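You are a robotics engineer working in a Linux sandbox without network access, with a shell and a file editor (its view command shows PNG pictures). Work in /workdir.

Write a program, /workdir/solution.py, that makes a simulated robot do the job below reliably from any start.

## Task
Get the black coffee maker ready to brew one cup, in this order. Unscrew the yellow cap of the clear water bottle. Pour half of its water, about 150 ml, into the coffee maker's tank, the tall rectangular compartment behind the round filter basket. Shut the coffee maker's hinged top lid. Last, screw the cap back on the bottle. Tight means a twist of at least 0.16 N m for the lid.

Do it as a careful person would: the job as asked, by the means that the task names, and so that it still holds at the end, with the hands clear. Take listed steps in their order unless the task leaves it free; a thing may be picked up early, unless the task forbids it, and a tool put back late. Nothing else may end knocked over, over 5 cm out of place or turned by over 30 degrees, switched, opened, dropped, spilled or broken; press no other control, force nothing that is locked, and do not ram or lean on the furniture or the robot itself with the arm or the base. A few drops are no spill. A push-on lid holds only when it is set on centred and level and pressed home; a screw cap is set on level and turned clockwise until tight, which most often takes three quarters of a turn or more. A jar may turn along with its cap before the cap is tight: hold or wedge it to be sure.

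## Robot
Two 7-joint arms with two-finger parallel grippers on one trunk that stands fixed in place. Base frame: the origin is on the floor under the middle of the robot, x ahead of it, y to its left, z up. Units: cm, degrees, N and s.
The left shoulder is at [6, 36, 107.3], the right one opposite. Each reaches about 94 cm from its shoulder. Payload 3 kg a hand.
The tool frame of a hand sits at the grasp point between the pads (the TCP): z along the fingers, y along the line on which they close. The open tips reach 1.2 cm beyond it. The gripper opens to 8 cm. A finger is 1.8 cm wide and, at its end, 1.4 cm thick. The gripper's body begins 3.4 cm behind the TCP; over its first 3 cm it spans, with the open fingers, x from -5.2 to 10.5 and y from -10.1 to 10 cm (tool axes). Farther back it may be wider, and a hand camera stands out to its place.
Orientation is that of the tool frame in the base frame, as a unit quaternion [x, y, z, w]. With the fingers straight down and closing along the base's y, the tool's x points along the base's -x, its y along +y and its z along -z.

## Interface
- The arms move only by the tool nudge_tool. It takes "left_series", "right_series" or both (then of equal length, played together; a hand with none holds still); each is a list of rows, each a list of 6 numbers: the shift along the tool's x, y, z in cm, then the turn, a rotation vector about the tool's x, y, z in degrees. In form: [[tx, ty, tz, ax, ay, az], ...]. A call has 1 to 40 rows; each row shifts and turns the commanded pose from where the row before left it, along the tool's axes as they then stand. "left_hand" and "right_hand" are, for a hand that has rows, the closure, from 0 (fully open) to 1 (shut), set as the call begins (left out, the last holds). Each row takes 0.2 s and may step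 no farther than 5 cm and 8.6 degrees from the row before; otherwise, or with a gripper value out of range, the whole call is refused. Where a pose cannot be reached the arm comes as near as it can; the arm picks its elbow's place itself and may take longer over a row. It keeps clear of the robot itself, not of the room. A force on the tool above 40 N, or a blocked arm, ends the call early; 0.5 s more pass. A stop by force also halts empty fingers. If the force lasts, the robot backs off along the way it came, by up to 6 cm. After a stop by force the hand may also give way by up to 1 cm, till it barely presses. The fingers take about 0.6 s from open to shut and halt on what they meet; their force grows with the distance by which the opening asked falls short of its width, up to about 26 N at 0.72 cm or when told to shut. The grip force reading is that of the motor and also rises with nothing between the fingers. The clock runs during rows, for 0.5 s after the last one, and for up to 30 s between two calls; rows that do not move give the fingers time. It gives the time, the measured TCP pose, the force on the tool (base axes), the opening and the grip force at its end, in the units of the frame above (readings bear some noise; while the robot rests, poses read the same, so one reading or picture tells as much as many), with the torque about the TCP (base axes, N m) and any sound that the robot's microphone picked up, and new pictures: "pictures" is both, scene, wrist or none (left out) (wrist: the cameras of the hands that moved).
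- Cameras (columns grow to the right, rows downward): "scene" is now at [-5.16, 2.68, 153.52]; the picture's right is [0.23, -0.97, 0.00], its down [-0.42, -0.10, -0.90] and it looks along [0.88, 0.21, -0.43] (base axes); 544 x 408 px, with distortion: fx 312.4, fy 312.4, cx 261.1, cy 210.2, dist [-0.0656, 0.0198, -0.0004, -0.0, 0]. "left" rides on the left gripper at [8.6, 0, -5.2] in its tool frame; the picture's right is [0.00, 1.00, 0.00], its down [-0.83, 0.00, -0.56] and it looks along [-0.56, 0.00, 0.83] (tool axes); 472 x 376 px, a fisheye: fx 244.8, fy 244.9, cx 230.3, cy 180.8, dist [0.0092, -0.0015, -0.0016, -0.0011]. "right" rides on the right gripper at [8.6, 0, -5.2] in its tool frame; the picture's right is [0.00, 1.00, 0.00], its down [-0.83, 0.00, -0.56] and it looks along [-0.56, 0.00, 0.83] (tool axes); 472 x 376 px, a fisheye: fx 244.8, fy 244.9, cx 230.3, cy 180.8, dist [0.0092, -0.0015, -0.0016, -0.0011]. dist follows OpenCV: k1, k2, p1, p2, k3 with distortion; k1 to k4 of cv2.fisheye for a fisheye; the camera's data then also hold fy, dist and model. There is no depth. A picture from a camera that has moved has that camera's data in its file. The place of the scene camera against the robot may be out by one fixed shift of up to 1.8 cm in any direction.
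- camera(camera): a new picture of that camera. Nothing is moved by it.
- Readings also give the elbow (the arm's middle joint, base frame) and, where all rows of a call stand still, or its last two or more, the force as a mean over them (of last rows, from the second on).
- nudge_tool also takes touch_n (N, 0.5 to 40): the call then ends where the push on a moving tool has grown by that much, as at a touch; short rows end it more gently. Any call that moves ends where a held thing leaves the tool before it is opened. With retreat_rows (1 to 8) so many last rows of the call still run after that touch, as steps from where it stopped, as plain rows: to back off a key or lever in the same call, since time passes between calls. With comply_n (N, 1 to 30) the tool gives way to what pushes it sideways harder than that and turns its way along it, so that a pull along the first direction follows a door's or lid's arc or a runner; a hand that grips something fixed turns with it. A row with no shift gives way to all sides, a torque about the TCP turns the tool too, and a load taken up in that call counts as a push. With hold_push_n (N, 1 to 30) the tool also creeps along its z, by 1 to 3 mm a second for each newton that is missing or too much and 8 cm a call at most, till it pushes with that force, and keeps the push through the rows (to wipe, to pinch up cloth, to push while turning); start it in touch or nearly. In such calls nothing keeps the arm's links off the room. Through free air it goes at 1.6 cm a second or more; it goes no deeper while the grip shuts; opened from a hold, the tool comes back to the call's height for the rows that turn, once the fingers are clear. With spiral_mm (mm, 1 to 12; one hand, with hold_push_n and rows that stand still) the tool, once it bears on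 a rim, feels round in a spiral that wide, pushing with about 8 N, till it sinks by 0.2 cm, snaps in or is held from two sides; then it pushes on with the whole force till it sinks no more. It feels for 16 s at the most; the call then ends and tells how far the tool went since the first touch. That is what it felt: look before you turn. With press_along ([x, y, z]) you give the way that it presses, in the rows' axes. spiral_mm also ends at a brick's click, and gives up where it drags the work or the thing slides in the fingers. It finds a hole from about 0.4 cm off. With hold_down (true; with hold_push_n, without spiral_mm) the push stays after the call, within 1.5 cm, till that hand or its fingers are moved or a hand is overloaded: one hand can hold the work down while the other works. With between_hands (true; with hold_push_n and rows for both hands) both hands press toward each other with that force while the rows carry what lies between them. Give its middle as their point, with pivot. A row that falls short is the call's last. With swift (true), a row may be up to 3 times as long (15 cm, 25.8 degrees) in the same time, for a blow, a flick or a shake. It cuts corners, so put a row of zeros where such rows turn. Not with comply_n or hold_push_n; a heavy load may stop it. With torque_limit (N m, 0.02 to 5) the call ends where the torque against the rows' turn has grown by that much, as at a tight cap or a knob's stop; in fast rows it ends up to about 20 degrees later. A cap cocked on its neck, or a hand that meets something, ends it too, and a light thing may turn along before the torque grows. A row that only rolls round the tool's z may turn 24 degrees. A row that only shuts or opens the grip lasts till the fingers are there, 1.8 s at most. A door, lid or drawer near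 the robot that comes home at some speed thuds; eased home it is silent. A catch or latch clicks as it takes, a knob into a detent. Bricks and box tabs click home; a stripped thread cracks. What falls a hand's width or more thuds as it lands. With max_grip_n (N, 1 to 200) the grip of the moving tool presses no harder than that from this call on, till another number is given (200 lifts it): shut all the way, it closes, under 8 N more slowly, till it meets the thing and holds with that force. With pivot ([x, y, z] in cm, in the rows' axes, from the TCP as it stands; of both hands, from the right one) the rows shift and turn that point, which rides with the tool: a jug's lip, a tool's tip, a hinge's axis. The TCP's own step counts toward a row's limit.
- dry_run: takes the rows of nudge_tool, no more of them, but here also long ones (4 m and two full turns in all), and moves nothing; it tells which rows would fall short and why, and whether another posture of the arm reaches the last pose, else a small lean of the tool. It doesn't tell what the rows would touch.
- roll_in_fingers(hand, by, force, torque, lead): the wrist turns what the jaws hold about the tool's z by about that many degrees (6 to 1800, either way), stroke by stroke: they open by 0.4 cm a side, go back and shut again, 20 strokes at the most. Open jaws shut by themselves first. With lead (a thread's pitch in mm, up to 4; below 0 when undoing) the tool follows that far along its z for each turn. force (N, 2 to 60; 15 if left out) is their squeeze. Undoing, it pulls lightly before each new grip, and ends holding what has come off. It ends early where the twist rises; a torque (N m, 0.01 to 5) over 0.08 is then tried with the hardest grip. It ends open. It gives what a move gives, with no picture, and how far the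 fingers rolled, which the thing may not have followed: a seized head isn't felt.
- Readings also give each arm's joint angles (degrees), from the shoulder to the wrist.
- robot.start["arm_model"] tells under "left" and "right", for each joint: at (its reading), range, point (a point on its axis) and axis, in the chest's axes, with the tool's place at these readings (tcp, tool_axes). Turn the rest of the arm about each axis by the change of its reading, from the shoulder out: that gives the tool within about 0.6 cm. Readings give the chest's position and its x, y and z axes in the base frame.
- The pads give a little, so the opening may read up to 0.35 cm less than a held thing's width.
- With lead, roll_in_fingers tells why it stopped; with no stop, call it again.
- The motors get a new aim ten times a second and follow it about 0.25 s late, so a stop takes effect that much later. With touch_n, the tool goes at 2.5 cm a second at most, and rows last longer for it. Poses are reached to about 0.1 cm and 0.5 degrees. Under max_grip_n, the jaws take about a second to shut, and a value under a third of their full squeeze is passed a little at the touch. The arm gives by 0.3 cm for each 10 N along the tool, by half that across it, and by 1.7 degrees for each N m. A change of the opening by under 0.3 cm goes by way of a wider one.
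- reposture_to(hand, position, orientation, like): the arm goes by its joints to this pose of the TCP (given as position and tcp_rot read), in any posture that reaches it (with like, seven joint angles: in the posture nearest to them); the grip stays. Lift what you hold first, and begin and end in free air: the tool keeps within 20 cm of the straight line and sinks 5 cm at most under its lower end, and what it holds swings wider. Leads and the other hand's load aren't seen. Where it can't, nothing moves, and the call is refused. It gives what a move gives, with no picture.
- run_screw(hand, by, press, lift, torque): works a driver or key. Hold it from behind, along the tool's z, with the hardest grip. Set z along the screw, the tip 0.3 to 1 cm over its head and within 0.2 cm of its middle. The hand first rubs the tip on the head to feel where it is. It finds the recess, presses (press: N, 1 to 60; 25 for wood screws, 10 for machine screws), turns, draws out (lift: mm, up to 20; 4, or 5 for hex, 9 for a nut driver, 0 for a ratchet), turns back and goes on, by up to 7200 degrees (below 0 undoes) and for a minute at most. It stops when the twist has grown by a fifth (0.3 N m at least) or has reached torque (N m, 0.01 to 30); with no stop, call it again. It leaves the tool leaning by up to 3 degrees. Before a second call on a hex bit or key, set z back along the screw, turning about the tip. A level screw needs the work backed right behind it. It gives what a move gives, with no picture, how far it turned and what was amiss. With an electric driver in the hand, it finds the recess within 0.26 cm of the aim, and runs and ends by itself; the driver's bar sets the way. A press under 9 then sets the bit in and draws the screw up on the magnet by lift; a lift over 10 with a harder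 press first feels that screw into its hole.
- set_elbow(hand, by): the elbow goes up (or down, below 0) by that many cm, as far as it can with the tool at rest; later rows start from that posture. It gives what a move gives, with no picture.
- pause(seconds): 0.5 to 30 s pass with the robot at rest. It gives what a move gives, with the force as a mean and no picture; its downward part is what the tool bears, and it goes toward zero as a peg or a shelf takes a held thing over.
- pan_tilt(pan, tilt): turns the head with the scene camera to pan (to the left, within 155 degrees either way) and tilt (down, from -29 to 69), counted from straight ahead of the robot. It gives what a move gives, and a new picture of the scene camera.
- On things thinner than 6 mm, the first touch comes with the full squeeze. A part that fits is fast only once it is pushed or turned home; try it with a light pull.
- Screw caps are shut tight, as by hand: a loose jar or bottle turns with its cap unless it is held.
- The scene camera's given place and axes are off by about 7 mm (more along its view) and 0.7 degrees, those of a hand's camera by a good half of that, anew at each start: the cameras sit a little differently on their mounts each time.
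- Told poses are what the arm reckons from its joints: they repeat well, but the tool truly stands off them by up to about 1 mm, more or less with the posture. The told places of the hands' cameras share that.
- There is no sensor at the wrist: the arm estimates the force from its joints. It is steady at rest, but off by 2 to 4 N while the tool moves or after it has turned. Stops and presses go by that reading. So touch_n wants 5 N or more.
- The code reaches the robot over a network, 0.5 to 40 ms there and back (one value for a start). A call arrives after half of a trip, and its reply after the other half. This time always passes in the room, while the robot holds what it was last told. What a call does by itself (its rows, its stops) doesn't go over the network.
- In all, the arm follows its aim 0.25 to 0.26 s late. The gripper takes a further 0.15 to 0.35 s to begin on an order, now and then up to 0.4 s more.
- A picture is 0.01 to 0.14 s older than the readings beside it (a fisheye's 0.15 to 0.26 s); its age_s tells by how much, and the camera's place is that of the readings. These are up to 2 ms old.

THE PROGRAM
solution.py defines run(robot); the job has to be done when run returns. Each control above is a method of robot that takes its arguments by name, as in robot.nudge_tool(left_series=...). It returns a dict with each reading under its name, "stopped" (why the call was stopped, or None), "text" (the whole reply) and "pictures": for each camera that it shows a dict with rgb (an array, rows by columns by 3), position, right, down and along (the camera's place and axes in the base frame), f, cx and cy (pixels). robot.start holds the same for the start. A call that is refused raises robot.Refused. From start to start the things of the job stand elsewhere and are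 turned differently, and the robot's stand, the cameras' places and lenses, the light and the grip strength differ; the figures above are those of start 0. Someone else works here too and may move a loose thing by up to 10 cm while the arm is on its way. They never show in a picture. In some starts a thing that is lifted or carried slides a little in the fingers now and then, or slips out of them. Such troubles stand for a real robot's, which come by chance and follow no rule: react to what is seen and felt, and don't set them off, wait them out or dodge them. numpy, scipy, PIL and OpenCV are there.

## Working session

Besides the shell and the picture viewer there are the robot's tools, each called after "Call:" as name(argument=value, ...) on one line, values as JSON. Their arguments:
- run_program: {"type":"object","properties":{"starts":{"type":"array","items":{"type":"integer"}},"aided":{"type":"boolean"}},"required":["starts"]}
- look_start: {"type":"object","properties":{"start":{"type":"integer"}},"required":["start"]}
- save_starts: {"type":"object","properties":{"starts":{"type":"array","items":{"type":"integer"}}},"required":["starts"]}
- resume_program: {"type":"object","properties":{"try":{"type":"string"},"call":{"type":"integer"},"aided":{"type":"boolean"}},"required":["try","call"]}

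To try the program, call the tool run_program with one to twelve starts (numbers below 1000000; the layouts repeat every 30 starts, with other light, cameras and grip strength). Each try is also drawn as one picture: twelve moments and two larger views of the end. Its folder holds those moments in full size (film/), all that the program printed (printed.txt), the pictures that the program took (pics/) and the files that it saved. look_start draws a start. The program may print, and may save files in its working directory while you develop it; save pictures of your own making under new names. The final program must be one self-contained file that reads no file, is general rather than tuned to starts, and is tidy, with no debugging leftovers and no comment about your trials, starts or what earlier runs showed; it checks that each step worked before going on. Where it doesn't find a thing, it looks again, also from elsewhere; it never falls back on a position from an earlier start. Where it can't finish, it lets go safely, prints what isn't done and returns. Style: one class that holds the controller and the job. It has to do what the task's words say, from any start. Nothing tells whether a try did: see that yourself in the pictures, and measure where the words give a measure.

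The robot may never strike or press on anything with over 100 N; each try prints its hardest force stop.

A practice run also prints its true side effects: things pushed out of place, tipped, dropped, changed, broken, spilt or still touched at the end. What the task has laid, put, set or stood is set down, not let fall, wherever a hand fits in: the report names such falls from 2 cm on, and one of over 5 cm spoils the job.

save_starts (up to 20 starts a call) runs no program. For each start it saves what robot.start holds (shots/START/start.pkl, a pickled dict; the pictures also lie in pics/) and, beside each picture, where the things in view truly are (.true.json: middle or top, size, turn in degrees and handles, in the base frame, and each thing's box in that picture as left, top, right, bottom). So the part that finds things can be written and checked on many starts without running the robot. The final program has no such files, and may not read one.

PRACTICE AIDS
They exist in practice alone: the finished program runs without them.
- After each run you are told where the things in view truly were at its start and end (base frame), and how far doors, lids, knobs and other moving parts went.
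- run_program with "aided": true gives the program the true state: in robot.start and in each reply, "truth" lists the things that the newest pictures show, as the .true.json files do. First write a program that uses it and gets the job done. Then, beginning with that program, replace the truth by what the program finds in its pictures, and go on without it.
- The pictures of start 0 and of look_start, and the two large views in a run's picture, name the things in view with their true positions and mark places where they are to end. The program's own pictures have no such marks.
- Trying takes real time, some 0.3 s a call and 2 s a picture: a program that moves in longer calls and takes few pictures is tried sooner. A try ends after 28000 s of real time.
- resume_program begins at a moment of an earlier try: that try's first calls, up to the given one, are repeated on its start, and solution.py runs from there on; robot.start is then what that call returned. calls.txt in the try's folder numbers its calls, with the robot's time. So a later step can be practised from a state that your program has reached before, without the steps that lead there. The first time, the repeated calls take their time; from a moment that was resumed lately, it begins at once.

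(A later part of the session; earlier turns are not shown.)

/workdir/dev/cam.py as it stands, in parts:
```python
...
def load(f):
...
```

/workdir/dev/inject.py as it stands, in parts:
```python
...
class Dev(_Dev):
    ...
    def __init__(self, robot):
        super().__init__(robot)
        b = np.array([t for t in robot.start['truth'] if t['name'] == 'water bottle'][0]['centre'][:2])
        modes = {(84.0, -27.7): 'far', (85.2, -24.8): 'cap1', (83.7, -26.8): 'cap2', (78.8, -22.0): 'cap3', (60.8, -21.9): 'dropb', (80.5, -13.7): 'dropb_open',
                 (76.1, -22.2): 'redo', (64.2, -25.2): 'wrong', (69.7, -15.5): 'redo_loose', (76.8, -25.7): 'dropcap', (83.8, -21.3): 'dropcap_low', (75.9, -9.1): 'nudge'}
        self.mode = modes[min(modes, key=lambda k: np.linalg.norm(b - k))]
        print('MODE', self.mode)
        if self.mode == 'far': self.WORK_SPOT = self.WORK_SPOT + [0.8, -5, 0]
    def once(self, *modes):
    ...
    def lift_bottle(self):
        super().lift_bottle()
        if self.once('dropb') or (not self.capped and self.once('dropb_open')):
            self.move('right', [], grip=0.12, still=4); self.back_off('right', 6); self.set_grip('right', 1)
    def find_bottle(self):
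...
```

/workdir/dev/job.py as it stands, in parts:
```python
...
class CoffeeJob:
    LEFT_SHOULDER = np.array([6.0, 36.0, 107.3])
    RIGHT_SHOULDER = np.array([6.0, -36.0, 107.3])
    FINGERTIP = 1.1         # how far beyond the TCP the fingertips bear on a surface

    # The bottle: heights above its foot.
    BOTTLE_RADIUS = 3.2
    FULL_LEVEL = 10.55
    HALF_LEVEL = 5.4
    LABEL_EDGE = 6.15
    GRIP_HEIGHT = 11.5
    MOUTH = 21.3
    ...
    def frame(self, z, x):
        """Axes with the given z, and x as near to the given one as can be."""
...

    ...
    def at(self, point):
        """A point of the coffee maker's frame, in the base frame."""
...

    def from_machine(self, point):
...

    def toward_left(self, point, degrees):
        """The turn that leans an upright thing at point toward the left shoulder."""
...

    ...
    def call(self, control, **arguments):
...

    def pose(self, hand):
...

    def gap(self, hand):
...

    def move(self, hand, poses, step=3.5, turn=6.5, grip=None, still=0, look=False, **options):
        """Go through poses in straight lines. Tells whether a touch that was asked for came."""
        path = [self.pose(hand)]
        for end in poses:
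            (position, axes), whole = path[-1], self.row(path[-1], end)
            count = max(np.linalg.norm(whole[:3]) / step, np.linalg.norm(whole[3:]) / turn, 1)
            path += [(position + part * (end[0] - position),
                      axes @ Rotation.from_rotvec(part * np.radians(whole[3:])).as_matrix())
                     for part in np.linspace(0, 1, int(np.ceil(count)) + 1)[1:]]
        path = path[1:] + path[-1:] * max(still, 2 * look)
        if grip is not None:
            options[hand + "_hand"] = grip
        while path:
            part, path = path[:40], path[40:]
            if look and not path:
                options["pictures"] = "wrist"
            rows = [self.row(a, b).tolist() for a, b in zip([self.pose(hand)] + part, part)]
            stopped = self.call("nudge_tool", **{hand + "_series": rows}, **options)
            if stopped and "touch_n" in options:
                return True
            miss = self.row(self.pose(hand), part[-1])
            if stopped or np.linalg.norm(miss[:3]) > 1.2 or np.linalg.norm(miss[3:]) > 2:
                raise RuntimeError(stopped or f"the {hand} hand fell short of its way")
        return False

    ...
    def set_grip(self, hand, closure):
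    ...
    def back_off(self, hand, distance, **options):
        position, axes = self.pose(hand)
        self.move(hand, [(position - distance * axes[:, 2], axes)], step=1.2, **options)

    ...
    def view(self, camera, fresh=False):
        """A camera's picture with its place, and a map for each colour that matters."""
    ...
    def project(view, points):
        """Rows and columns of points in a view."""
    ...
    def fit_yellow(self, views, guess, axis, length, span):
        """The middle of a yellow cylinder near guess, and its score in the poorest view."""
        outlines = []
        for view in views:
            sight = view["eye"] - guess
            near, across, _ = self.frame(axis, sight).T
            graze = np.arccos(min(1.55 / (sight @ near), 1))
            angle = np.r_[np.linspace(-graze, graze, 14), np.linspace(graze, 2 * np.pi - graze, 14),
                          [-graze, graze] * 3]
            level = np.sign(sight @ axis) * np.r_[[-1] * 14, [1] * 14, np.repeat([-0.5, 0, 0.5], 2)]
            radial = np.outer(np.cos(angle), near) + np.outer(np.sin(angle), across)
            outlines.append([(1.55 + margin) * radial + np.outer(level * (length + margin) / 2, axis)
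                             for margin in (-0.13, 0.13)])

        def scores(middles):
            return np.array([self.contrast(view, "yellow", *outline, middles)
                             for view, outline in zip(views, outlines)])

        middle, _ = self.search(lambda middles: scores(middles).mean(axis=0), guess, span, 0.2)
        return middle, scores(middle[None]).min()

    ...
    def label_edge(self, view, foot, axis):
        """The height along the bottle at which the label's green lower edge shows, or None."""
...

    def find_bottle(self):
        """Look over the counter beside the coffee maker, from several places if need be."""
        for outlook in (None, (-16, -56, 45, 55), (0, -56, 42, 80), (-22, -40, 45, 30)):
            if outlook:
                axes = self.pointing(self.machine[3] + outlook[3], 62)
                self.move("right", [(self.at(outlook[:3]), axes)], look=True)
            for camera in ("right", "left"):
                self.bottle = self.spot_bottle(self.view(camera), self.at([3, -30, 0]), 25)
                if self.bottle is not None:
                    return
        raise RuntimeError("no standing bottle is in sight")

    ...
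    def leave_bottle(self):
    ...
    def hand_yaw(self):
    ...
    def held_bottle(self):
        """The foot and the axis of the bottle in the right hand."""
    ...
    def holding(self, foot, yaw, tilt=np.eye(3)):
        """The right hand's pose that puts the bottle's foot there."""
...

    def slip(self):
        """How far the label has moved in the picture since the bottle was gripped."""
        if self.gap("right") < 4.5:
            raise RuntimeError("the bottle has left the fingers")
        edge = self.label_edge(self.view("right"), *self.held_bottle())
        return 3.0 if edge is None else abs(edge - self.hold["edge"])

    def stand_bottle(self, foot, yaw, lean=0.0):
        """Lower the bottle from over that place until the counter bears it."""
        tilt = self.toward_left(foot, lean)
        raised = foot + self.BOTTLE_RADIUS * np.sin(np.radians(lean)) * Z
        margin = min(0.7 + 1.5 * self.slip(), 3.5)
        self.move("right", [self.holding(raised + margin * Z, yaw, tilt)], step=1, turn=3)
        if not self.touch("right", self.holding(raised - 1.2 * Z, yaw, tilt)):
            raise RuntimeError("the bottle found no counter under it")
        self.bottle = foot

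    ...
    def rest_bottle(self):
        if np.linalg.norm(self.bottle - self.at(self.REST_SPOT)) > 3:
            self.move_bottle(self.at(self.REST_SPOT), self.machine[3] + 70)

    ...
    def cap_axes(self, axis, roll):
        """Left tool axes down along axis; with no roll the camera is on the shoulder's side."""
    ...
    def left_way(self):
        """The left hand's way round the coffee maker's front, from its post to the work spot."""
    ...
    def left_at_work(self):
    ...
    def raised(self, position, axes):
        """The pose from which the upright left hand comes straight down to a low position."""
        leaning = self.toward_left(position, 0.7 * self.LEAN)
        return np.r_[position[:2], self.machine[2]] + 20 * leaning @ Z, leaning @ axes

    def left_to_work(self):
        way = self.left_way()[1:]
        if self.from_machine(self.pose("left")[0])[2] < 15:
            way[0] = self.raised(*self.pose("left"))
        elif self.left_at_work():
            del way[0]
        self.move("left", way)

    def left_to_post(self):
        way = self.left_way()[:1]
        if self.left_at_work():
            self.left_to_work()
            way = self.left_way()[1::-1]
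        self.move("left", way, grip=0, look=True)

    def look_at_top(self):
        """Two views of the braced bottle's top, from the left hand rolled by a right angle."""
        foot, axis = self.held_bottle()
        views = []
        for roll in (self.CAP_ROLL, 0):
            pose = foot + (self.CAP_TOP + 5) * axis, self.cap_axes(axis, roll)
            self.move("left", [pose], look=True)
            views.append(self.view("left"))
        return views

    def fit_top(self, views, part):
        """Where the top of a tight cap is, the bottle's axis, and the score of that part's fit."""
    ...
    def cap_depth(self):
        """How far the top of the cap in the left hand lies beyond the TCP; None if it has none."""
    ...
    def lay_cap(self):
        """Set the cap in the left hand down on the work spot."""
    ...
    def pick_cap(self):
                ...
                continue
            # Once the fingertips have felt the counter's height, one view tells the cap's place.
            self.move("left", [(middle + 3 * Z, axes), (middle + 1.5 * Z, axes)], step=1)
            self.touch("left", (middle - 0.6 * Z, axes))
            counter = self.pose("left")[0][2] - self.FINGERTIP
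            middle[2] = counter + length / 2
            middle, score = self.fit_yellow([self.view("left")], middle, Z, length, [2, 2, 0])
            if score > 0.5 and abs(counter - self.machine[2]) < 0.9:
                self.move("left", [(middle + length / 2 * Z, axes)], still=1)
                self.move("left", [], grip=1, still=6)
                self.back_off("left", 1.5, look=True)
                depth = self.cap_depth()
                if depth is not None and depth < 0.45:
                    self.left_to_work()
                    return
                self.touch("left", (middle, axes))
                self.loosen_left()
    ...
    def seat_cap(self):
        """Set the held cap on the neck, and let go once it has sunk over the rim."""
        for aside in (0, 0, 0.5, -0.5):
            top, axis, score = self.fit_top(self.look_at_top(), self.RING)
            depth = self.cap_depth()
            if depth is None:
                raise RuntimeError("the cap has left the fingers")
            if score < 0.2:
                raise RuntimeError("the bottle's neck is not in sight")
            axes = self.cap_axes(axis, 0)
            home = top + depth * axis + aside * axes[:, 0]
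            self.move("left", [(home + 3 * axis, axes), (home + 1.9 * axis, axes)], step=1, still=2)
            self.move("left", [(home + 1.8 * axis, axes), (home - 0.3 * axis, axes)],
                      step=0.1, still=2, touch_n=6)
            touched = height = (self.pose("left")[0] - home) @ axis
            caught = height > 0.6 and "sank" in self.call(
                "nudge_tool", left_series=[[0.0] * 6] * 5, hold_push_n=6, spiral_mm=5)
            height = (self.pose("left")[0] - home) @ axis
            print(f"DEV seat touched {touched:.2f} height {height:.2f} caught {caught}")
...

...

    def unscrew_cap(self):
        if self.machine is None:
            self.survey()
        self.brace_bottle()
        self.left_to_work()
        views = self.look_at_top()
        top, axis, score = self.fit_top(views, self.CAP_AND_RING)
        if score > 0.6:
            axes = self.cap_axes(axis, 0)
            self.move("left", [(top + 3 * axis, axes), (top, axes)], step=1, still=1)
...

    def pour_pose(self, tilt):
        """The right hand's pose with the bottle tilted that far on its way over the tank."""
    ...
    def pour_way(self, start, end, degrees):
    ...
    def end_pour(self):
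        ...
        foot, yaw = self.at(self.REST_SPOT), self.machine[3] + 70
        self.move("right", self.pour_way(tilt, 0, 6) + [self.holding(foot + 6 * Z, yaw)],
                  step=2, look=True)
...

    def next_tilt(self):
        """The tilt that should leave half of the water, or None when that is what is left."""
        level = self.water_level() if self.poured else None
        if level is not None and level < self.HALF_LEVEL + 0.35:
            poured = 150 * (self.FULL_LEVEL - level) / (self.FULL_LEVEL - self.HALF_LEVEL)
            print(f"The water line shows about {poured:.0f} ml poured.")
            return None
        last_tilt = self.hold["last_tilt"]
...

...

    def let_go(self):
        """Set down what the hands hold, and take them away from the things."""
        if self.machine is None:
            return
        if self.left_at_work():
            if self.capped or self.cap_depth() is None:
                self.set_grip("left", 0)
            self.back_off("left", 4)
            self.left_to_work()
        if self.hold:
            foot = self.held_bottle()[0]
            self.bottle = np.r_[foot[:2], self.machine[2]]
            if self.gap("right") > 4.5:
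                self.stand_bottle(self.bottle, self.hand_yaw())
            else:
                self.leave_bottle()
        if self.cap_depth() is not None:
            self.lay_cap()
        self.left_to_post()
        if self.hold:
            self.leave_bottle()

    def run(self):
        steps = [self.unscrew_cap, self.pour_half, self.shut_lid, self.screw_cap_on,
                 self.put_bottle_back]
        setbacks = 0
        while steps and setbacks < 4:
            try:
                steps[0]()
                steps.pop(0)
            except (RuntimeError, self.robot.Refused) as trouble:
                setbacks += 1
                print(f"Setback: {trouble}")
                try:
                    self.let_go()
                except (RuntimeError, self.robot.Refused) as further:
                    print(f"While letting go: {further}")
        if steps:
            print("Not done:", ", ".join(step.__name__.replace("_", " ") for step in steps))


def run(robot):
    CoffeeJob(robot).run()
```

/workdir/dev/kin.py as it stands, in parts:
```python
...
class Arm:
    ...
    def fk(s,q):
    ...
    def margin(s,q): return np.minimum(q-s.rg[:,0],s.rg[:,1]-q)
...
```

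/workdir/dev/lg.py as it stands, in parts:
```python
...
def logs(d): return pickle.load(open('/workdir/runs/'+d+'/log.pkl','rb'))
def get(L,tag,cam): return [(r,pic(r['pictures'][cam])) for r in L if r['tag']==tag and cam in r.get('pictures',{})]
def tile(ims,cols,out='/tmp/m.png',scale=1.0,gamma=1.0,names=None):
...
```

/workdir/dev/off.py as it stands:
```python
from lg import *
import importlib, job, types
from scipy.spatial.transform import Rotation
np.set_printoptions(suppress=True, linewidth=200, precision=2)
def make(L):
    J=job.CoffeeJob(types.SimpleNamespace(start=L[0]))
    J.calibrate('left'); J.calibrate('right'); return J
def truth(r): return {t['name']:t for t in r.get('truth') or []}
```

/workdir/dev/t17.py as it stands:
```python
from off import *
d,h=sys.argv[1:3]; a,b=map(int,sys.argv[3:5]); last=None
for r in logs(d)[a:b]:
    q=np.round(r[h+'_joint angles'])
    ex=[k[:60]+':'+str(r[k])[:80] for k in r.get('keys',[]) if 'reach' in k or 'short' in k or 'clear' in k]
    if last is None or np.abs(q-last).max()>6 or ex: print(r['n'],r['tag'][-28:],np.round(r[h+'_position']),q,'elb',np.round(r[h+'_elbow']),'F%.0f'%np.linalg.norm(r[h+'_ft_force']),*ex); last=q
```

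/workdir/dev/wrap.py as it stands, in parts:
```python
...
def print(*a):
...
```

```bash
cd /workdir/dev; cat > t18.py <<'E'
from off import *
import glob
Z=job.Z
for d in sorted(sum([glob.glob('/workdir/runs/%s_*'%a) for a in sys.argv[1:]],[])):
    d=d.split('/')[-1]; L=logs(d); J=job.CoffeeJob(types.SimpleNamespace(start=L[0])); n=0
    for i,r in enumerate(L):
        if 'the left tool went since the first touch' in r.get('keys',[]) and truth(r) and n<3:
            n+=1
            J.__dict__.update(r['state']); J.reply=L[i-1]; p,R=J.pose('left'); T=truth(L[i-1]); U=truth(r)
            c=np.mean([(np.array(truth(q)['lid']['centre'])-q['left_position'])@Rotation.from_quat(q['left_tcp_rot']).as_matrix() for q in L[i-3:i]],0)
            print(d[4:],'cap in',c,'went',np.array(r['the left tool went since the first touch'])@R,'dt %.1f'%(r['time_s']-L[i-1]['time_s']),'bottle mid moved',(np.array(U['water bottle']['centre'])-T['water bottle']['centre'])@R,T['water bottle']['tilt'],U['water bottle']['tilt'],'gapR',r['right_finger_gap'],'F',r['right_grasp_force'],'ok' if r['stopped'] else 'MISS')
E
python3 t18.py 010 012; python3 t17.py 012_start75 left 1 96 | cut -c1-130 | awk 'NR>2' | head -14
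```

```text
start15 cap in [-0.24 -0.    0.63] went [0.33 0.17 0.63] dt 9.8 bottle mid moved [-0.01  0.14  0.01] 9 10 gapR 6.16 F 41.8 ok
start32 cap in [-0.37 -0.01  0.6 ] went [0.23 0.35 0.68] dt 11.5 bottle mid moved [-0.07 -0.07  0.02] 11 11 gapR 6.16 F 28.7 ok
start33 cap in [-0.3  -0.02  0.71] went [0.15 0.35 0.66] dt 10.8 bottle mid moved [0. 0. 0.] 10 10 gapR 6.15 F 25.3 ok
start35 cap in [-0.19  0.02  0.62] went [0.15 0.34 0.63] dt 10.5 bottle mid moved [0.   0.14 0.  ] 10 10 gapR 6.16 F 25.5 ok
start36 cap in [-0.14  0.07  0.79] went [0.02 0.12 0.65] dt 3.9 bottle mid moved [-0.07  0.07  0.01] 10 9 gapR 6.27 F 39.4 ok
start37 cap in [-0.34  0.01  1.01] went [0.37 0.28 0.66] dt 15.9 bottle mid moved [0. 0. 0.] 10 11 gapR 6.31 F 27.4 ok
start39 cap in [-0.28 -0.03  0.64] went [0.23 0.23 0.66] dt 10.0 bottle mid moved [0. 0. 0.] 9 9 gapR 6.14 F 39.8 ok
start42 cap in [-0.16 -0.02  0.79] went [ 0.17 -0.13  0.65] dt 6.5 bottle mid moved [-0.07 -0.07  0.01] 10 10 gapR 6.15 F 32.7 ok
start44 cap in [-0.19 -0.11  0.7 ] went [0.23 0.29 0.67] dt 7.0 bottle mid moved [0. 0. 0.] 11 11 gapR 6.19 F 41.1 ok
start46 cap in [-0.34 -0.    0.59] went [-0.51  0.1   0.11] dt 17.1 bottle mid moved [-0.48 -0.11  0.08] 10 8 gapR 6.27 F 30.1 MISS
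start46 cap in [-0.31  0.05  0.58] went [-0.5   0.1   0.04] dt 17.1 bottle mid moved [-0.34 -0.1   0.06] 9 10 gapR 6.22 F 29.3 MISS
start46 cap in [-0.31  0.03  0.62] went [-0.25  0.24  0.63] dt 15.3 bottle mid moved [-0.06 -0.08  0.02] 10 11 gapR 6.19 F 28.0 ok
start49 cap in [-0.23 -0.02  0.74] went [0.23 0.32 0.65] dt 10.4 bottle mid moved [-0.07  0.07  0.01] 10 10 gapR 6.15 F 25.9 ok
start63 cap in [-0.37  0.03  0.79] went [0.24 0.22 0.66] dt 9.9 bottle mid moved [0. 0. 0.] 9 10 gapR 6.15 F 34.5 ok
start66 cap in [-0.33 -0.    0.79] went [0.31 0.2  0.64] dt 10.6 bottle mid moved [-0.07  0.07  0.01] 10 10 gapR 6.14 F 40.7 ok
start66 cap in [-0.28  0.01  0.76] went [0.16 0.29 0.63] dt 10.8 bottle mid moved [-0.07  0.07  0.01] 10 10 gapR 6.31 F 40.4 ok
start67 cap in [-0.23  0.03  0.77] went [ 0.09 -0.21  0.65] dt 9.0 bottle mid moved [-0.07 -0.07  0.01] 10 10 gapR 6.32 F 42.9 ok
start67 cap in [-0.29  0.02  0.71] went [0.23 0.29 0.66] dt 10.4 bottle mid moved [ 0.07  0.07 -0.01] 11 11 gapR 6.32 F 42.4 ok
start69 cap in [-0.36 -0.01  0.68] went [ 0.19 -0.29  0.69] dt 10.8 bottle mid moved [-0.06 -0.08  0.02] 10 10 gapR 6.13 F 31.8 ok
start72 cap in [-0.14 -0.04  0.73] went [-0.57  0.2   0.04] dt 17.2 bottle mid moved [-0.13 -0.15  0.03] 10 9 gapR 6.14 F 38.6 MISS
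start72 cap in [-0.18  0.01  0.75] went [-0.49  0.21  0.04] dt 17.1 bottle mid moved [-0.14 -0.14  0.03] 10 9 gapR 6.14 F 38.4 MISS
start72 cap in [-0.14  0.01  0.74] went [-0.52  0.2   0.04] dt 17.1 bottle mid moved [-0.13 -0.15  0.03] 10 9 gapR 6.14 F 38.2 MISS
start74 cap in [-0.31 -0.1   0.78] went [0.28 0.39 0.05] dt 16.9 bottle mid moved [0. 0. 0.] 10 11 gapR 6.18 F 30.0 MISS
start74 cap in [-0.3  -0.08  0.79] went [0.14 0.6  0.02] dt 17.1 bottle mid moved [ 0.13  0.15 -0.03] 11 13 gapR 6.14 F 28.7 MISS
start74 cap in [-0.29 -0.09  0.83] went [-0.14  0.36  0.69] dt 8.0 bottle mid moved [0. 0. 0.] 13 13 gapR 6.14 F 28.9 ok
start75 cap in [-0.35 -0.02  0.7 ] went [0.25 0.22 0.66] dt 11.5 bottle mid moved [ 0.07  0.07 -0.02] 11 11 gapR 6.19 F 39.9 ok
17 unscrew_cap>left_to_work [ 60. -14. 121.] [37. 33. 10. 54. -6. 84. 87.] elb [ 24.  20. 130.] F2
19 unscrew_cap>look_at_top [ 61. -15. 118.] [ 30.  33.  20.  60. -12.  78.   5.] elb [ 25.  22. 130.] F3
20 unscrew_cap [ 61. -15. 113.] [ 30.  32.  20.  69. -13.  69.   6.] elb [ 25.  22. 130.] F2
21 unscrew_cap [ 61. -15. 114.] [ 40.  31.   4.  68.  -3.  71. 101.] elb [ 23.  21. 130.] F2
23 lay_cap>lay_cap>left_to_work [ 60. -14. 121.] [40. 32.  6. 55. -4. 83. 87.] elb [ 24.  20. 130.] F3
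28 unscrew_cap>lay_cap>lay_cap [ 64. -18.  94.] [41. 58.  5. 47. -4. 75. 86.] elb [ 29.  15. 117.] F2
32 lf>left_to_post>left_to_work [ 60. -14. 121.] [40. 32.  5. 56. -3. 82. 86.] elb [ 24.  20. 130.] F1
33 pour_half>left_to_post [ 49.  26. 133.] [ 32. -39. -13. 126. -12.  60.   6.] elb [ -4.  45. 137.] F2
44 shut_lid [ 70.  23. 133.] [ 97. -39. -74. 111.  49.  26.  -5.] elb [ 16.  53. 133.] F5
45 shut_lid [ 69.   5. 127.] [ 151.  -18. -114.   90.  -32.   54.   45.] elb [ 21.  36. 136.] F1
46 shut_lid>touch [ 69.   4. 125.] [ 155.  -23. -112.   87.  -46.   62.   49.] elb [ 23.  35. 135.] F1
47 shut_lid [ 50.   5. 130.] [ 147.   38. -125.  113.   20.   61.   16.] elb [ -4.  22. 135.] F2
48 shut_lid>left_to_post [ 49.  26. 133.] [ 137.   50. -147.  124.   42.   73.  -34.] elb [ -5.  19. 133.] F3
49 ck_cap>find_cap>left_to_work [ 60. -14. 121.] [ 77.  54. -82.  51.  60.  97.  66.] elb [ 20.  12. 125.] F1
```

```bash
cd /workdir/dev; cat > ringdata.py <<'E'
from off import *
import glob
Z=job.Z
def ring_cases(prefixes=('010','012')):
  for d in sorted(sum([glob.glob('/workdir/runs/%s_*'%a) for a in prefixes],[])):
    d=d.split('/')[-1]; L=logs(d)
    for i,r in enumerate(L):
        if r['tag'].endswith('seat_cap>look_at_top') and L[i-1]['tag']==r['tag']:
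            k=[q for q in L[i:i+6] if 'seat_cap' in q['tag'] and q['left_finger_gap']>4]
            if not k or 'lid' not in truth(k[0]): continue
            yield d,L[i-1],r,np.mean([truth(q)['lid']['centre'] for q in k],0)
if __name__=='__main__':
    pickle.dump(list(ring_cases()),open('/tmp/rings.pkl','wb'))
E
python3 ringdata.py; cat > t19.py <<'E'
from off import *
Z=job.Z; ims=[];names=[]
for d,a,b,c in pickle.load(open('/tmp/rings.pkl','rb'))[:6]:
    J=job.CoffeeJob(types.SimpleNamespace(start=a)); J.__dict__.update(b['state'])
    for r in (a,b):
        J.reply=r; v=J.view('left'); foot,ax=J.held_bottle(); m=c-(1.12+0.32)*ax
        rr,cc=J.project(v,m); r0,c0=int(rr)-34,int(cc)-36; S=4
        for im in (np.array(v['rgb']),np.dstack([v['yellow']*255]*3).astype('uint8')):
            im=cv2.resize(im[r0:r0+76,c0:c0+72],None,fx=S,fy=S,interpolation=cv2.INTER_CUBIC)
            F=J.frame(ax,job.X); t=np.linspace(0,6.28,24,endpoint=False)
            for h,rad,col in ((-0.2,1.55,(255,0,0)),(0.2,1.55,(0,255,0)),(1.47,1.27,(0,128,255))):
                y,x=J.project(v,m+h*ax+rad*(np.outer(np.cos(t),F[:,0])+np.outer(np.sin(t),F[:,1])))
                for p in zip(x,y): cv2.circle(im,(int((p[0]-c0+.5)*S),int((p[1]-r0+.5)*S)),1,col,-1)
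            ims.append(im); names.append(d[9:])
tile(ims[:16],4,names=names)
E
python3 t19.py
```

```text
(no output)
```

View /tmp/m.png

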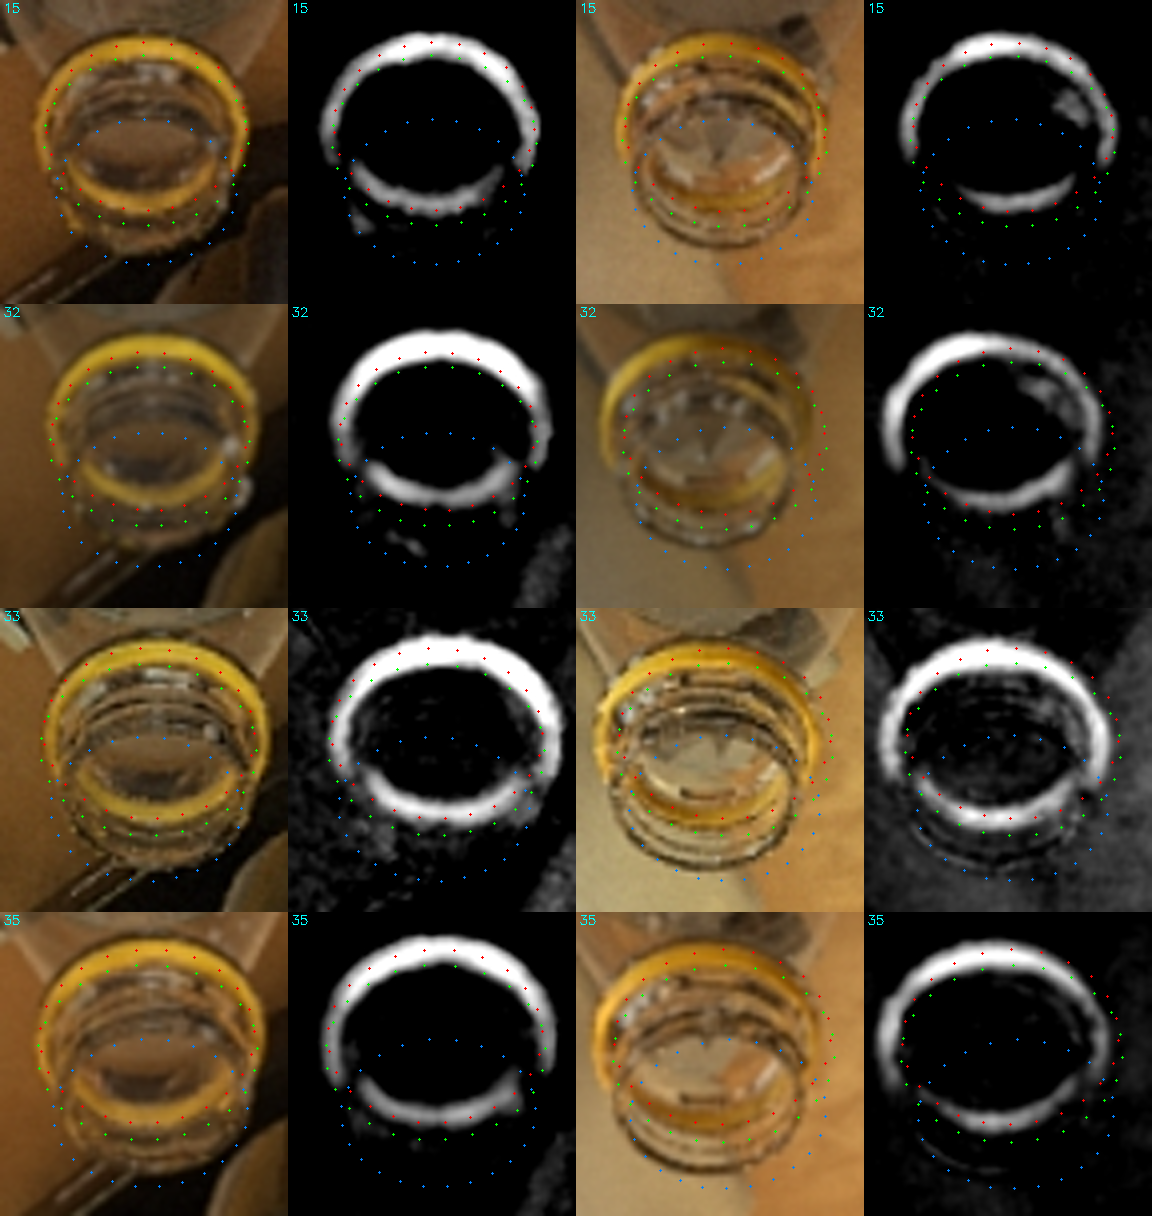

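```bash
cd /workdir/dev; cat > capdata.py <<'E'
from off import *
import glob
P=[];C=[];H=[]
for d in sorted(glob.glob('/workdir/runs/01[02]_*')):
    d=d.split('/')[-1]; L=logs(d)
    if d.endswith('72'): continue
    for i,r in enumerate(L):
        if r['tag'].endswith('pick_cap>view'): P.append((r,np.mean([truth(q)['lid']['centre'] for q in L[i-2:i+2]],0)))
        if r['tag'].endswith('unscrew_cap>look_at_top') and L[i-1]['tag']==r['tag']: C.append((L[i-1],r,np.array(truth(r)['lid']['centre'])))
        if r['tag'].endswith('seat_cap>look_at_top') and 2.8<r['left_finger_gap']<3.3: H.append((r,np.array(truth(r)['lid']['centre']),L[i-1]['tag']==r['tag']))
pickle.dump((P,C,H),open('/tmp/caps.pkl','wb'))
E
python3 capdata.py; cat > t20.py <<'E'
from off import *
Z=job.Z
P,C,H=pickle.load(open('/tmp/caps.pkl','rb')); RG=pickle.load(open('/tmp/rings.pkl','rb'))
for rnd in (0,0.1,0.2,0.3):
    src=open('job.py').read().replace("outlines.append([(1.55 + margin) * radial","outlines.append([(1.55 + margin - %f*np.maximum(-np.cos(angle),0)[:,None]) * radial"%rnd)
    m=types.ModuleType('m'); exec(src,m.__dict__); J=m.CoffeeJob(types.SimpleNamespace(start=P[0][0])); E=[];F=[];G=[];K=[]
    for r,c in P:
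        J.__dict__.update(r['state']); J.reply=r; p,R=J.pose('left')
        q,s=J.fit_yellow([J.view('left')],np.r_[c[:2],p[2]-0.6],Z,1.3,[1,1,0]); E.append(np.r_[(q-c)@R,s])
    for S,part,off,out in ((C,J.CAP_AND_RING,0.65,F),([x[1:] for x in RG],J.RING,0.33,G)):
      for a,b,c in S:
        J.__dict__.update(b['state']); vs=[]
        for r in (a,b): J.reply=r; vs.append(J.view('left'))
        top,ax,s=J.fit_top(vs,part); out.append(np.r_[(top-c-off*ax)@J.pose('left')[1],s])
    for r,c,second in H:
        if second: continue
        J.__dict__.update(r['state']); J.reply=r; p,R=J.pose('left'); K.append([J.cap_depth()+0.65-((c-p)@R)[2]])
    print(rnd,*['%s %s±%s'%(n,np.mean(a,0),np.std(a,0)) for n,a in (('pick',E),('cap',F),('\n    ring',G),('depth',K))])
E
python3 t20.py
```

```text
0 pick [ 0.11  0.03 -0.04  0.94]±[0.06 0.05 0.04 0.04] cap [ 0.06 -0.05 -0.    0.83]±[0.05 0.07 0.09 0.05] 
    ring [ 0.11 -0.13  0.03  0.44]±[0.07 0.19 0.11 0.06] depth [-0.06]±[0.07]
0.1 pick [ 0.06  0.03 -0.04  0.93]±[0.07 0.05 0.04 0.03] cap [ 0.07 -0.05 -0.07  0.84]±[0.05 0.07 0.08 0.05] 
    ring [ 0.11 -0.14 -0.04  0.44]±[0.07 0.19 0.11 0.06] depth [-0.09]±[0.06]
0.2 pick [-0.01  0.03 -0.04  0.91]±[0.09 0.05 0.04 0.03] cap [ 0.07 -0.05 -0.14  0.82]±[0.06 0.07 0.09 0.06] 
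    ring [ 0.12 -0.14 -0.11  0.43]±[0.07 0.18 0.11 0.06] depth [-0.13]±[0.06]
0.3 pick [-0.05  0.03 -0.04  0.88]±[0.08 0.05 0.04 0.03] cap [ 0.08 -0.06 -0.21  0.78]±[0.06 0.07 0.1  0.07] 
    ring [ 0.12 -0.15 -0.18  0.4 ]±[0.07 0.18 0.11 0.06] depth [-0.17]±[0.06]
```

```bash
cd /workdir/dev; cat > t21.py <<'E'
from off import *
from kin import Arm
import glob
A={h:Arm(h) for h in('left','right')}
for d in sorted(sum([glob.glob('/workdir/runs/%s_*'%a) for a in sys.argv[1:]],[])):
    d=d.split('/')[-1]; L=logs(d); o=[]
    for h in A:
        M=np.array([A[h].margin(np.array(r[h+'_joint angles'])) for r in L[1:]]); M[:,6]+=20*(h=='left'); i,j=np.unravel_index(M.argmin(),M.shape)
        o.append('%s q%d %d %s'%(h[0],j+1,M.min(),L[i+1]['tag'][-14:]))
    s=[r for r in L if r['tag']=='shut_lid>touch']; p=[r for r in L if r['tag'].endswith('pick_cap>touch')]
    if s and p: print(d[9:],np.round(L[-1]['state']['machine'][:2]),*o,np.round(s[0]['left_joint angles'][:3]),np.round(p[0]['left_joint angles'][:5]),np.round(p[0]['left_elbow']))
E
python3 t21.py 010 011 012 | sort -k2,3 | cut -c1-150; python3 - <<'E'
from off import *
RG=pickle.load(open('/tmp/rings.pkl','rb')); o=[]
for d,a,b,c in RG:
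    J=job.CoffeeJob(types.SimpleNamespace(start=a)); J.__dict__.update(b['state']); vs=[]
    for r in (a,b): J.reply=r; vs.append(J.view('left'))
    o.append((J.fit_top(vs,J.CAP_AND_RING)[2],J.fit_top(vs[:1],J.CAP_AND_RING)[2]))
print(np.max(o,0))
E
```

```text
471040 [66.  7.] l q4 38 d>left_to_post r q4 25 ap_on>seat_cap [ 55.  -6. -19.] [ 56.  32. -11.  96.   7.] [ 20.  17. 130.]
36 [66. 12.] l q2 36 d>left_to_post r q4 29 e>stand_bottle [ 41. -10. -10.] [ 44.  26.  -1. 105.   1.] [ 21.  22. 132.]
44 [66. 12.] l q2 36 d>left_to_post r q4 30 e>stand_bottle [ 41. -10. -10.] [ 44.  26.  -2. 104.   1.] [ 22.  21. 132.]
66 [66. 12.] l q2 35 d>left_to_post r q4 21 ottle>back_off [ 46. -11. -14.] [ 48.  26.  -5. 105.   2.] [ 21.  21. 132.]
709264 [66. 12.] l q2 37 d>left_to_post r q4 29 unscrew_cap [ 43. -10. -11.] [ 46.  27.  -2. 104.   2.] [ 21.  21. 132.]
74 [66. 12.] l q2 13 t>left_to_work r q4 28 e>stand_bottle [ 42. -10. -11.] [ 46.  27.  -2. 103.   1.] [ 22.  21. 132.]
32 [70.  2.] l q4 43 f>left_to_post r q4 33 unscrew_cap [ 77.  10. -44.] [ 68.  50. -32.  72.  26.] [ 21.  11. 122.]
37 [70.  7.] l q7 37 unscrew_cap r q4 34 d_bottle>touch [ 70.   3. -38.] [ 64.  41. -27.  84.  20.] [ 21.  14. 126.]
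63 [70.  7.] l q4 41 d>left_to_post r q4 35 p>left_to_work [ 64.   2. -32.] [ 58.  53. -16.  60.  13.] [ 24.  12. 120.]
72 [70.  7.] l q4 41 o>left_to_post r q4 35 t_cap>seat_cap [ 68.   2. -36.] [ 63.  44. -25.  79.  20.] [ 22.  13. 125.]
46 [70. 12.] l q2 40 d>left_to_post r q4 36 e>stand_bottle [ 58.  -4. -29.] [ 56.  32. -17.  97.  11.] [ 21.  18. 130.]
35 [71.  2.] l q7 36 unscrew_cap r q4 29 le>take_bottle [ 85.  13. -55.] [ 70.  54. -39.  67.  33.] [ 21.  10. 120.]
395072 [71.  2.] l q6 36 shut_lid r q4 35 e>stand_bottle [ 85.  13. -53.] [ 72.  54. -40.  68.  34.] [ 20.  10. 120.]
540365 [71.  2.] l q7 36 unscrew_cap r q4 30 ottle>back_off [ 87.  14. -57.] [ 72.  54. -42.  69.  36.] [ 20.  10. 121.]
101703 [71.  7.] l q7 36 unscrew_cap r q4 37 e>stand_bottle [ 73.   4. -42.] [ 66.  44. -30.  81.  23.] [ 21.  13. 125.]
152651 [71.  7.] l q7 36 unscrew_cap r q4 36 e>stand_bottle [ 69.   4. -38.] [ 64.  43. -27.  82.  20.] [ 21.  14. 126.]
33 [71.  7.] l q7 36 unscrew_cap r q4 36 e>stand_bottle [ 73.   4. -42.] [ 62.  48. -27.  73.  22.] [ 22.  13. 123.]
389648 [71.  7.] l q4 42 f>left_to_post r q4 35 e>stand_bottle [ 64.   3. -32.] [ 62.  40. -24.  86.  18.] [ 21.  15. 127.]
42 [71.  7.] l q7 37 unscrew_cap r q4 36 d_bottle>touch [ 71.   3. -39.] [ 64.  42. -27.  83.  21.] [ 21.  14. 126.]
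47 [71.  7.] l q7 37 unscrew_cap r q4 36 k>left_to_post [ 72.   4. -40.] [ 64.  42. -28.  82.  21.] [ 21.  14. 126.]
67 [71.  7.] l q7 38 on>unscrew_cap r q4 31 ottle>back_off [ 64.   2. -32.] [ 60.  40. -21.  85.  16.] [ 22.  15. 127.]
77 [71.  7.] l q4 42 d>left_to_post r q4 31 ottle>back_off [ 63.   3. -32.] [ 61.  41. -23.  84.  17.] [ 22.  14. 126.]
88873 [71.  7.] l q4 41 d>left_to_post r q4 35 e>stand_bottle [ 65.   2. -34.] [ 62.  40. -23.  84.  18.] [ 21.  14. 127.]
232320 [71.  8.] l q7 37 unscrew_cap r q4 37 e>stand_bottle [ 70.   3. -39.] [ 64.  42. -27.  82.  21.] [ 21.  14. 126.]
19788 [71. 12.] l q2 40 d>left_to_post r q4 38 d_bottle>touch [ 56.  -3. -27.] [ 54.  33. -16.  94.  11.] [ 22.  18. 129.]
298441 [71. 12.] l q4 41 f>left_to_post r q4 38 e>stand_bottle [ 57.  -1. -28.] [ 55.  35. -17.  92.  12.] [ 22.  17. 129.]
39 [71. 12.] l q2 39 d>left_to_post r q4 39 p>left_to_work [ 60.  -2. -32.] [ 56.  34. -19.  93.  13.] [ 22.  17. 129.]
49 [71. 12.] l q4 40 f>left_to_post r q4 37 e>stand_bottle [ 51.  -3. -23.] [ 51.  33. -12.  94.   8.] [ 22.  18. 130.]
61 [71. 12.] l q7 26 >lay_cap>touch r q4 37 e>stand_bottle [ 60.  -3. -31.] [ 51.  42. -22.  80.  17.] [ 25.  17. 125.]
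69 [71. 12.] l q7 38 unscrew_cap r q4 39 e>stand_bottle [ 60.  -2. -31.] [ 56.  34. -19.  93.  13.] [ 22.  17. 129.]
15 [76.  7.] l q1 9 shut_lid>touch r q4 43 e>stand_bottle [ 155.  -22. -112.] [ 80.  71. -72.  68.  65.] [ 19.   7. 115.]
65685 [76.  7.] l q1 15 shut_lid r q4 44 e>stand_bottle [ 92.  28. -76.] [ 79.  73. -74.  66.  68.] [ 20.   7. 115.]
75 [76.  7.] l q1 9 shut_lid>touch r q4 45 p>left_to_work [ 155.  -23. -112.] [ 68.  76. -71.  44.  67.] [ 25.  10. 112.]
[0.43 0.49]
```

```bash
cd /workdir/dev; python3 - <<'E'
from off import *
from kin import *
A=Arm('left')
for d in ('012_start75','010_start15','011_start65685','010_start35','010_start36'):
    p=[r for r in logs(d) if r['tag']=='shut_lid>left_to_post']; a,b=(np.array(r['left_joint angles']) for r in p[:2]); print(d,a,b)
    print('   ',*[np.round(A.fk(b+t*(a-b))[0]-A.fk(a)[0]) for t in (0.25,0.5,0.75)])
E
```

```text
012_start75 [ 32.2 -39.  -13.1 126.2 -11.6  60.4   6.2] [ 136.6   49.9 -147.2  123.7   42.3   73.3  -33.6]
    [  7.   5. -24.] [  6.   3. -33.] [  6.  -1. -22.]
010_start15 [ 33.3 -39.1 -14.4 125.8 -11.4  60.4   4.7] [ 136.4   49.1 -147.3  123.    42.1   73.4  -34.7]
    [  7.   5. -24.] [  6.   3. -32.] [  6.  -1. -22.]
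011_start65685 [ 29.9 -39.3 -10.8 126.7 -10.1  60.2   6.1] [ 136.3   51.3 -146.9  124.1   42.7   73.8  -33.3]
    [  7.   6. -24.] [  6.   3. -33.] [  6.  -0. -22.]
010_start35 [ 35.2 -44.   -6.1 130.4 -13.3  62.9  17.8] [ 87.2 -58.2 -30.9 126.7 -49.7  83.3  45.3]
    [-2.  1.  1.] [-2.  1.  2.] [-2.  0.  1.]
010_start36 [ 23.8 -57.9  -8.7 136.8  -8.5  68.8   1.5] [ 45.9 -62.2 -18.4 135.3 -25.7  74.4  16.3]
    [-0.  0.  0.] [-0.  0.  0.] [-0. -0.  0.]
```

```bash
cd /workdir/dev; python3 - <<'E'
s=open('job.py').read()
def rep(a,b):
    global s
    assert s.count(a)==1,(s.count(a),a)
    s=s.replace(a,b)
def between(a,b,new):
    global s
    i=s.index(a); j=s.index(b,i); s=s[:i]+new+s[j:]
rep("FINGERTIP = 1.1         # how far beyond the TCP the fingertips bear on a surface","FINGERTIP = 1.3         # the TCP's height over a surface that the fingertips have touched")
rep('''[(middle + length / 2 * Z, axes)]''','''[(middle + (length / 2 + 0.05) * Z, axes)]''')
# lenient retreat
rep('''    def move(self, hand, poses, step=3.5, turn=6.5, grip=None, still=0, look=False, **options):''',
'''    def move(self, hand, poses, step=3.5, turn=6.5, grip=None, still=0, look=False, exact=True,
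             **options):''')
rep('''            if stopped or np.linalg.norm(miss[:3]) > 1.2 or np.linalg.norm(miss[3:]) > 2:
''','''            short = np.linalg.norm(miss[:3]) > 1.2 or np.linalg.norm(miss[3:]) > 2
            if stopped or exact and short:
''')
rep('''        self.move(hand, [(position - distance * axes[:, 2], axes)], step=1.2, **options)''',
'''        self.move(hand, [(position - distance * axes[:, 2], axes)], step=1.2, exact=False,
                  **options)''')
# slips
between("    def slip(self):","    def stand_bottle",'''    def slip(self):
        """How far the bottle has slid in the fingers since it was gripped."""
        if self.gap("right") < 1.5:
            raise RuntimeError("the bottle has left the fingers")
        if self.gap("right") < 5:
            return self.RING[0] - self.GRIP_HEIGHT      # it hangs by its neck
        edge = self.label_edge(self.view("right"), *self.held_bottle())
        return 3.0 if edge is None else abs(edge - self.hold["edge"])

''')
rep('''        margin = min(0.7 + 1.5 * self.slip(), 3.5)
''','''        margin = np.interp(self.slip(), [0, 1, 9], [0.7, 2.2, 9.5])
''')
rep('''        if np.linalg.norm(self.bottle - self.at(self.REST_SPOT)) > 3:
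''','''        if self.bottle is None or np.linalg.norm(self.bottle - self.at(self.REST_SPOT)) > 3:
''')
rep('''        leaning = self.toward_left(position, 0.7 * self.LEAN)
''','''        reach = np.linalg.norm((position - self.LEFT_SHOULDER)[:2])
        leaning = self.toward_left(position, np.interp(reach, [70, 82], [7, 13]))
''')
between("    def left_to_work(self","    def left_to_post",'''    def raise_elbow(self, side):
        """Bring the left elbow back on top, if the upper arm leans forward (1) or back (-1)."""
        _, lean, swivel = self.reply["left_joint angles"][:3]
        if side * lean > 0 and abs(swivel) > 25:
            self.call("set_elbow", hand="left", by=15)

    def left_to_work(self):
        way = self.left_way()[1:]
        if self.from_machine(self.pose("left")[0])[2] < 15:
            way[0] = self.raised(*self.pose("left"))
        elif self.left_at_work():
            del way[0]
        else:
            self.raise_elbow(-1)
        self.move("left", way)
        self.raise_elbow(1)

''')
rep('''    def look_at_top(self):
        """Two views of the braced bottle's top, from the left hand rolled by a right angle."""''','''    def look_at_top(self, *rolls):
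        """Views of the braced bottle's top from the left hand, one at each roll."""''')
rep("for roll in (self.CAP_ROLL, 0):","for roll in rolls:")
rep("self.fit_top(self.look_at_top(), self.RING)","self.fit_top(self.look_at_top(0, self.CAP_ROLL), self.RING)")
rep("views = self.look_at_top()","views = self.look_at_top(self.CAP_ROLL, 0)")
rep('''            axes = self.cap_axes(axis, 0)
            home =''','''            # Turning on from this roll keeps the hand's camera away from the coffee maker.
            axes = self.cap_axes(axis, self.CAP_ROLL)
            home =''')
rep("for aside in (0, 0, 0.5, -0.5):","for aside in (0, 0.35, -0.35):")
rep('''    def unscrew_cap(self):
''','''    def unscrew_cap(self):
        if not self.capped:
            return
''')
rep('''        if score > 0.6:
            axes''','''        if score > 0.57:
            axes''')
between("    def let_go(self):","def run(robot):",'''    def let_go(self):
        """Set down what the hands hold, and take them away from the things."""
        if self.machine is None:
            return
        if self.left_at_work():
            if self.capped or self.cap_depth() is None:
                self.set_grip("left", 0)
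            self.back_off("left", 4)
            self.left_to_work()
        if self.hold and self.gap("right") > 1.5:
            self.stand_bottle(np.r_[self.held_bottle()[0][:2], self.machine[2]], self.hand_yaw())
        elif self.hold:
            self.bottle = np.r_[self.held_bottle()[0][:2], self.machine[2]]
            self.leave_bottle()
            self.bottle = None
        if self.cap_depth() is not None:
            self.lay_cap()
        self.left_to_post()
        if self.hold:
            self.leave_bottle()

    def run(self):
        steps = [self.unscrew_cap, self.pour_half, self.shut_lid, self.screw_cap_on,
                 self.put_bottle_back]
        setbacks = 0
        while steps and setbacks < (7 if steps[0] == self.let_go else 5):
            try:
                steps[0]()
                steps.pop(0)
            except (RuntimeError, self.robot.Refused) as trouble:
                setbacks += 1
                print(f"Setback: {trouble}")
                if steps[0] != self.let_go:
                    steps.insert(0, self.let_go)
        if steps:
            print("Not done:", ", ".join(step.__name__.replace("_", " ") for step in steps))


''')
open('job.py','w').write(s)
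s=open('inject.py').read()
rep("self.move('right', [], grip=0.12, still=4); self.back_off('right', 6); self.set_grip('right', 1)","self.move('right', [], grip=0.12, still=4); self.back_off('right', 6); self.set_grip('right', 1); raise RuntimeError('left the tool')")
rep("(76.1, -22.2): 'redo', (64.2, -25.2): 'wrong', (69.7, -15.5): 'redo_loose', (76.8, -25.7): 'dropcap', (83.8, -21.3): 'dropcap_low', (75.9, -9.1): 'nudge'}",
    "(76.1, -22.2): 'neck', (64.2, -25.2): 'none', (69.7, -15.5): 'none', (76.8, -25.7): 'none', (83.8, -21.3): 'none', (75.9, -9.1): 'none', (58.1, -30.3): 'none', (55.1, -9): 'none'}")
rep("    def find_bottle(self):","""    def next_tilt(self):
        if self.once('neck'):
            self.move('right', self.pour_way(30, 0, 6) + [self.holding(self.bottle + 6 * Z, 70)], step=2, look=True); self.stand_bottle(self.bottle, 70)
            self.set_grip('right', 0); p, R = self.pose('right'); self.move('right', [(p + 6.8 * Z, R)], step=1); self.set_grip('right', 1)
            self.move('right', [(p + 12 * Z, R), self.pour_pose(0)], step=1, look=True)
        return super().next_tilt()
    def find_bottle(self):""")
open('inject.py','w').write(s)
s=open('job.py').read()
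rep('''        self.move("right", self.pour_way(tilt, 0, 6) + [self.holding(foot + 6 * Z, yaw)],''','''        self.move("right", self.pour_way(tilt, 0, 6) + [self.holding(foot + 9.5 * Z, yaw)],''')
open('job.py','w').write(s)
E
cd ..; cat dev/job.py dev/wrap.py dev/inject.py > solution.py; python3 -c "import solution"
```

```text
(no output)
```

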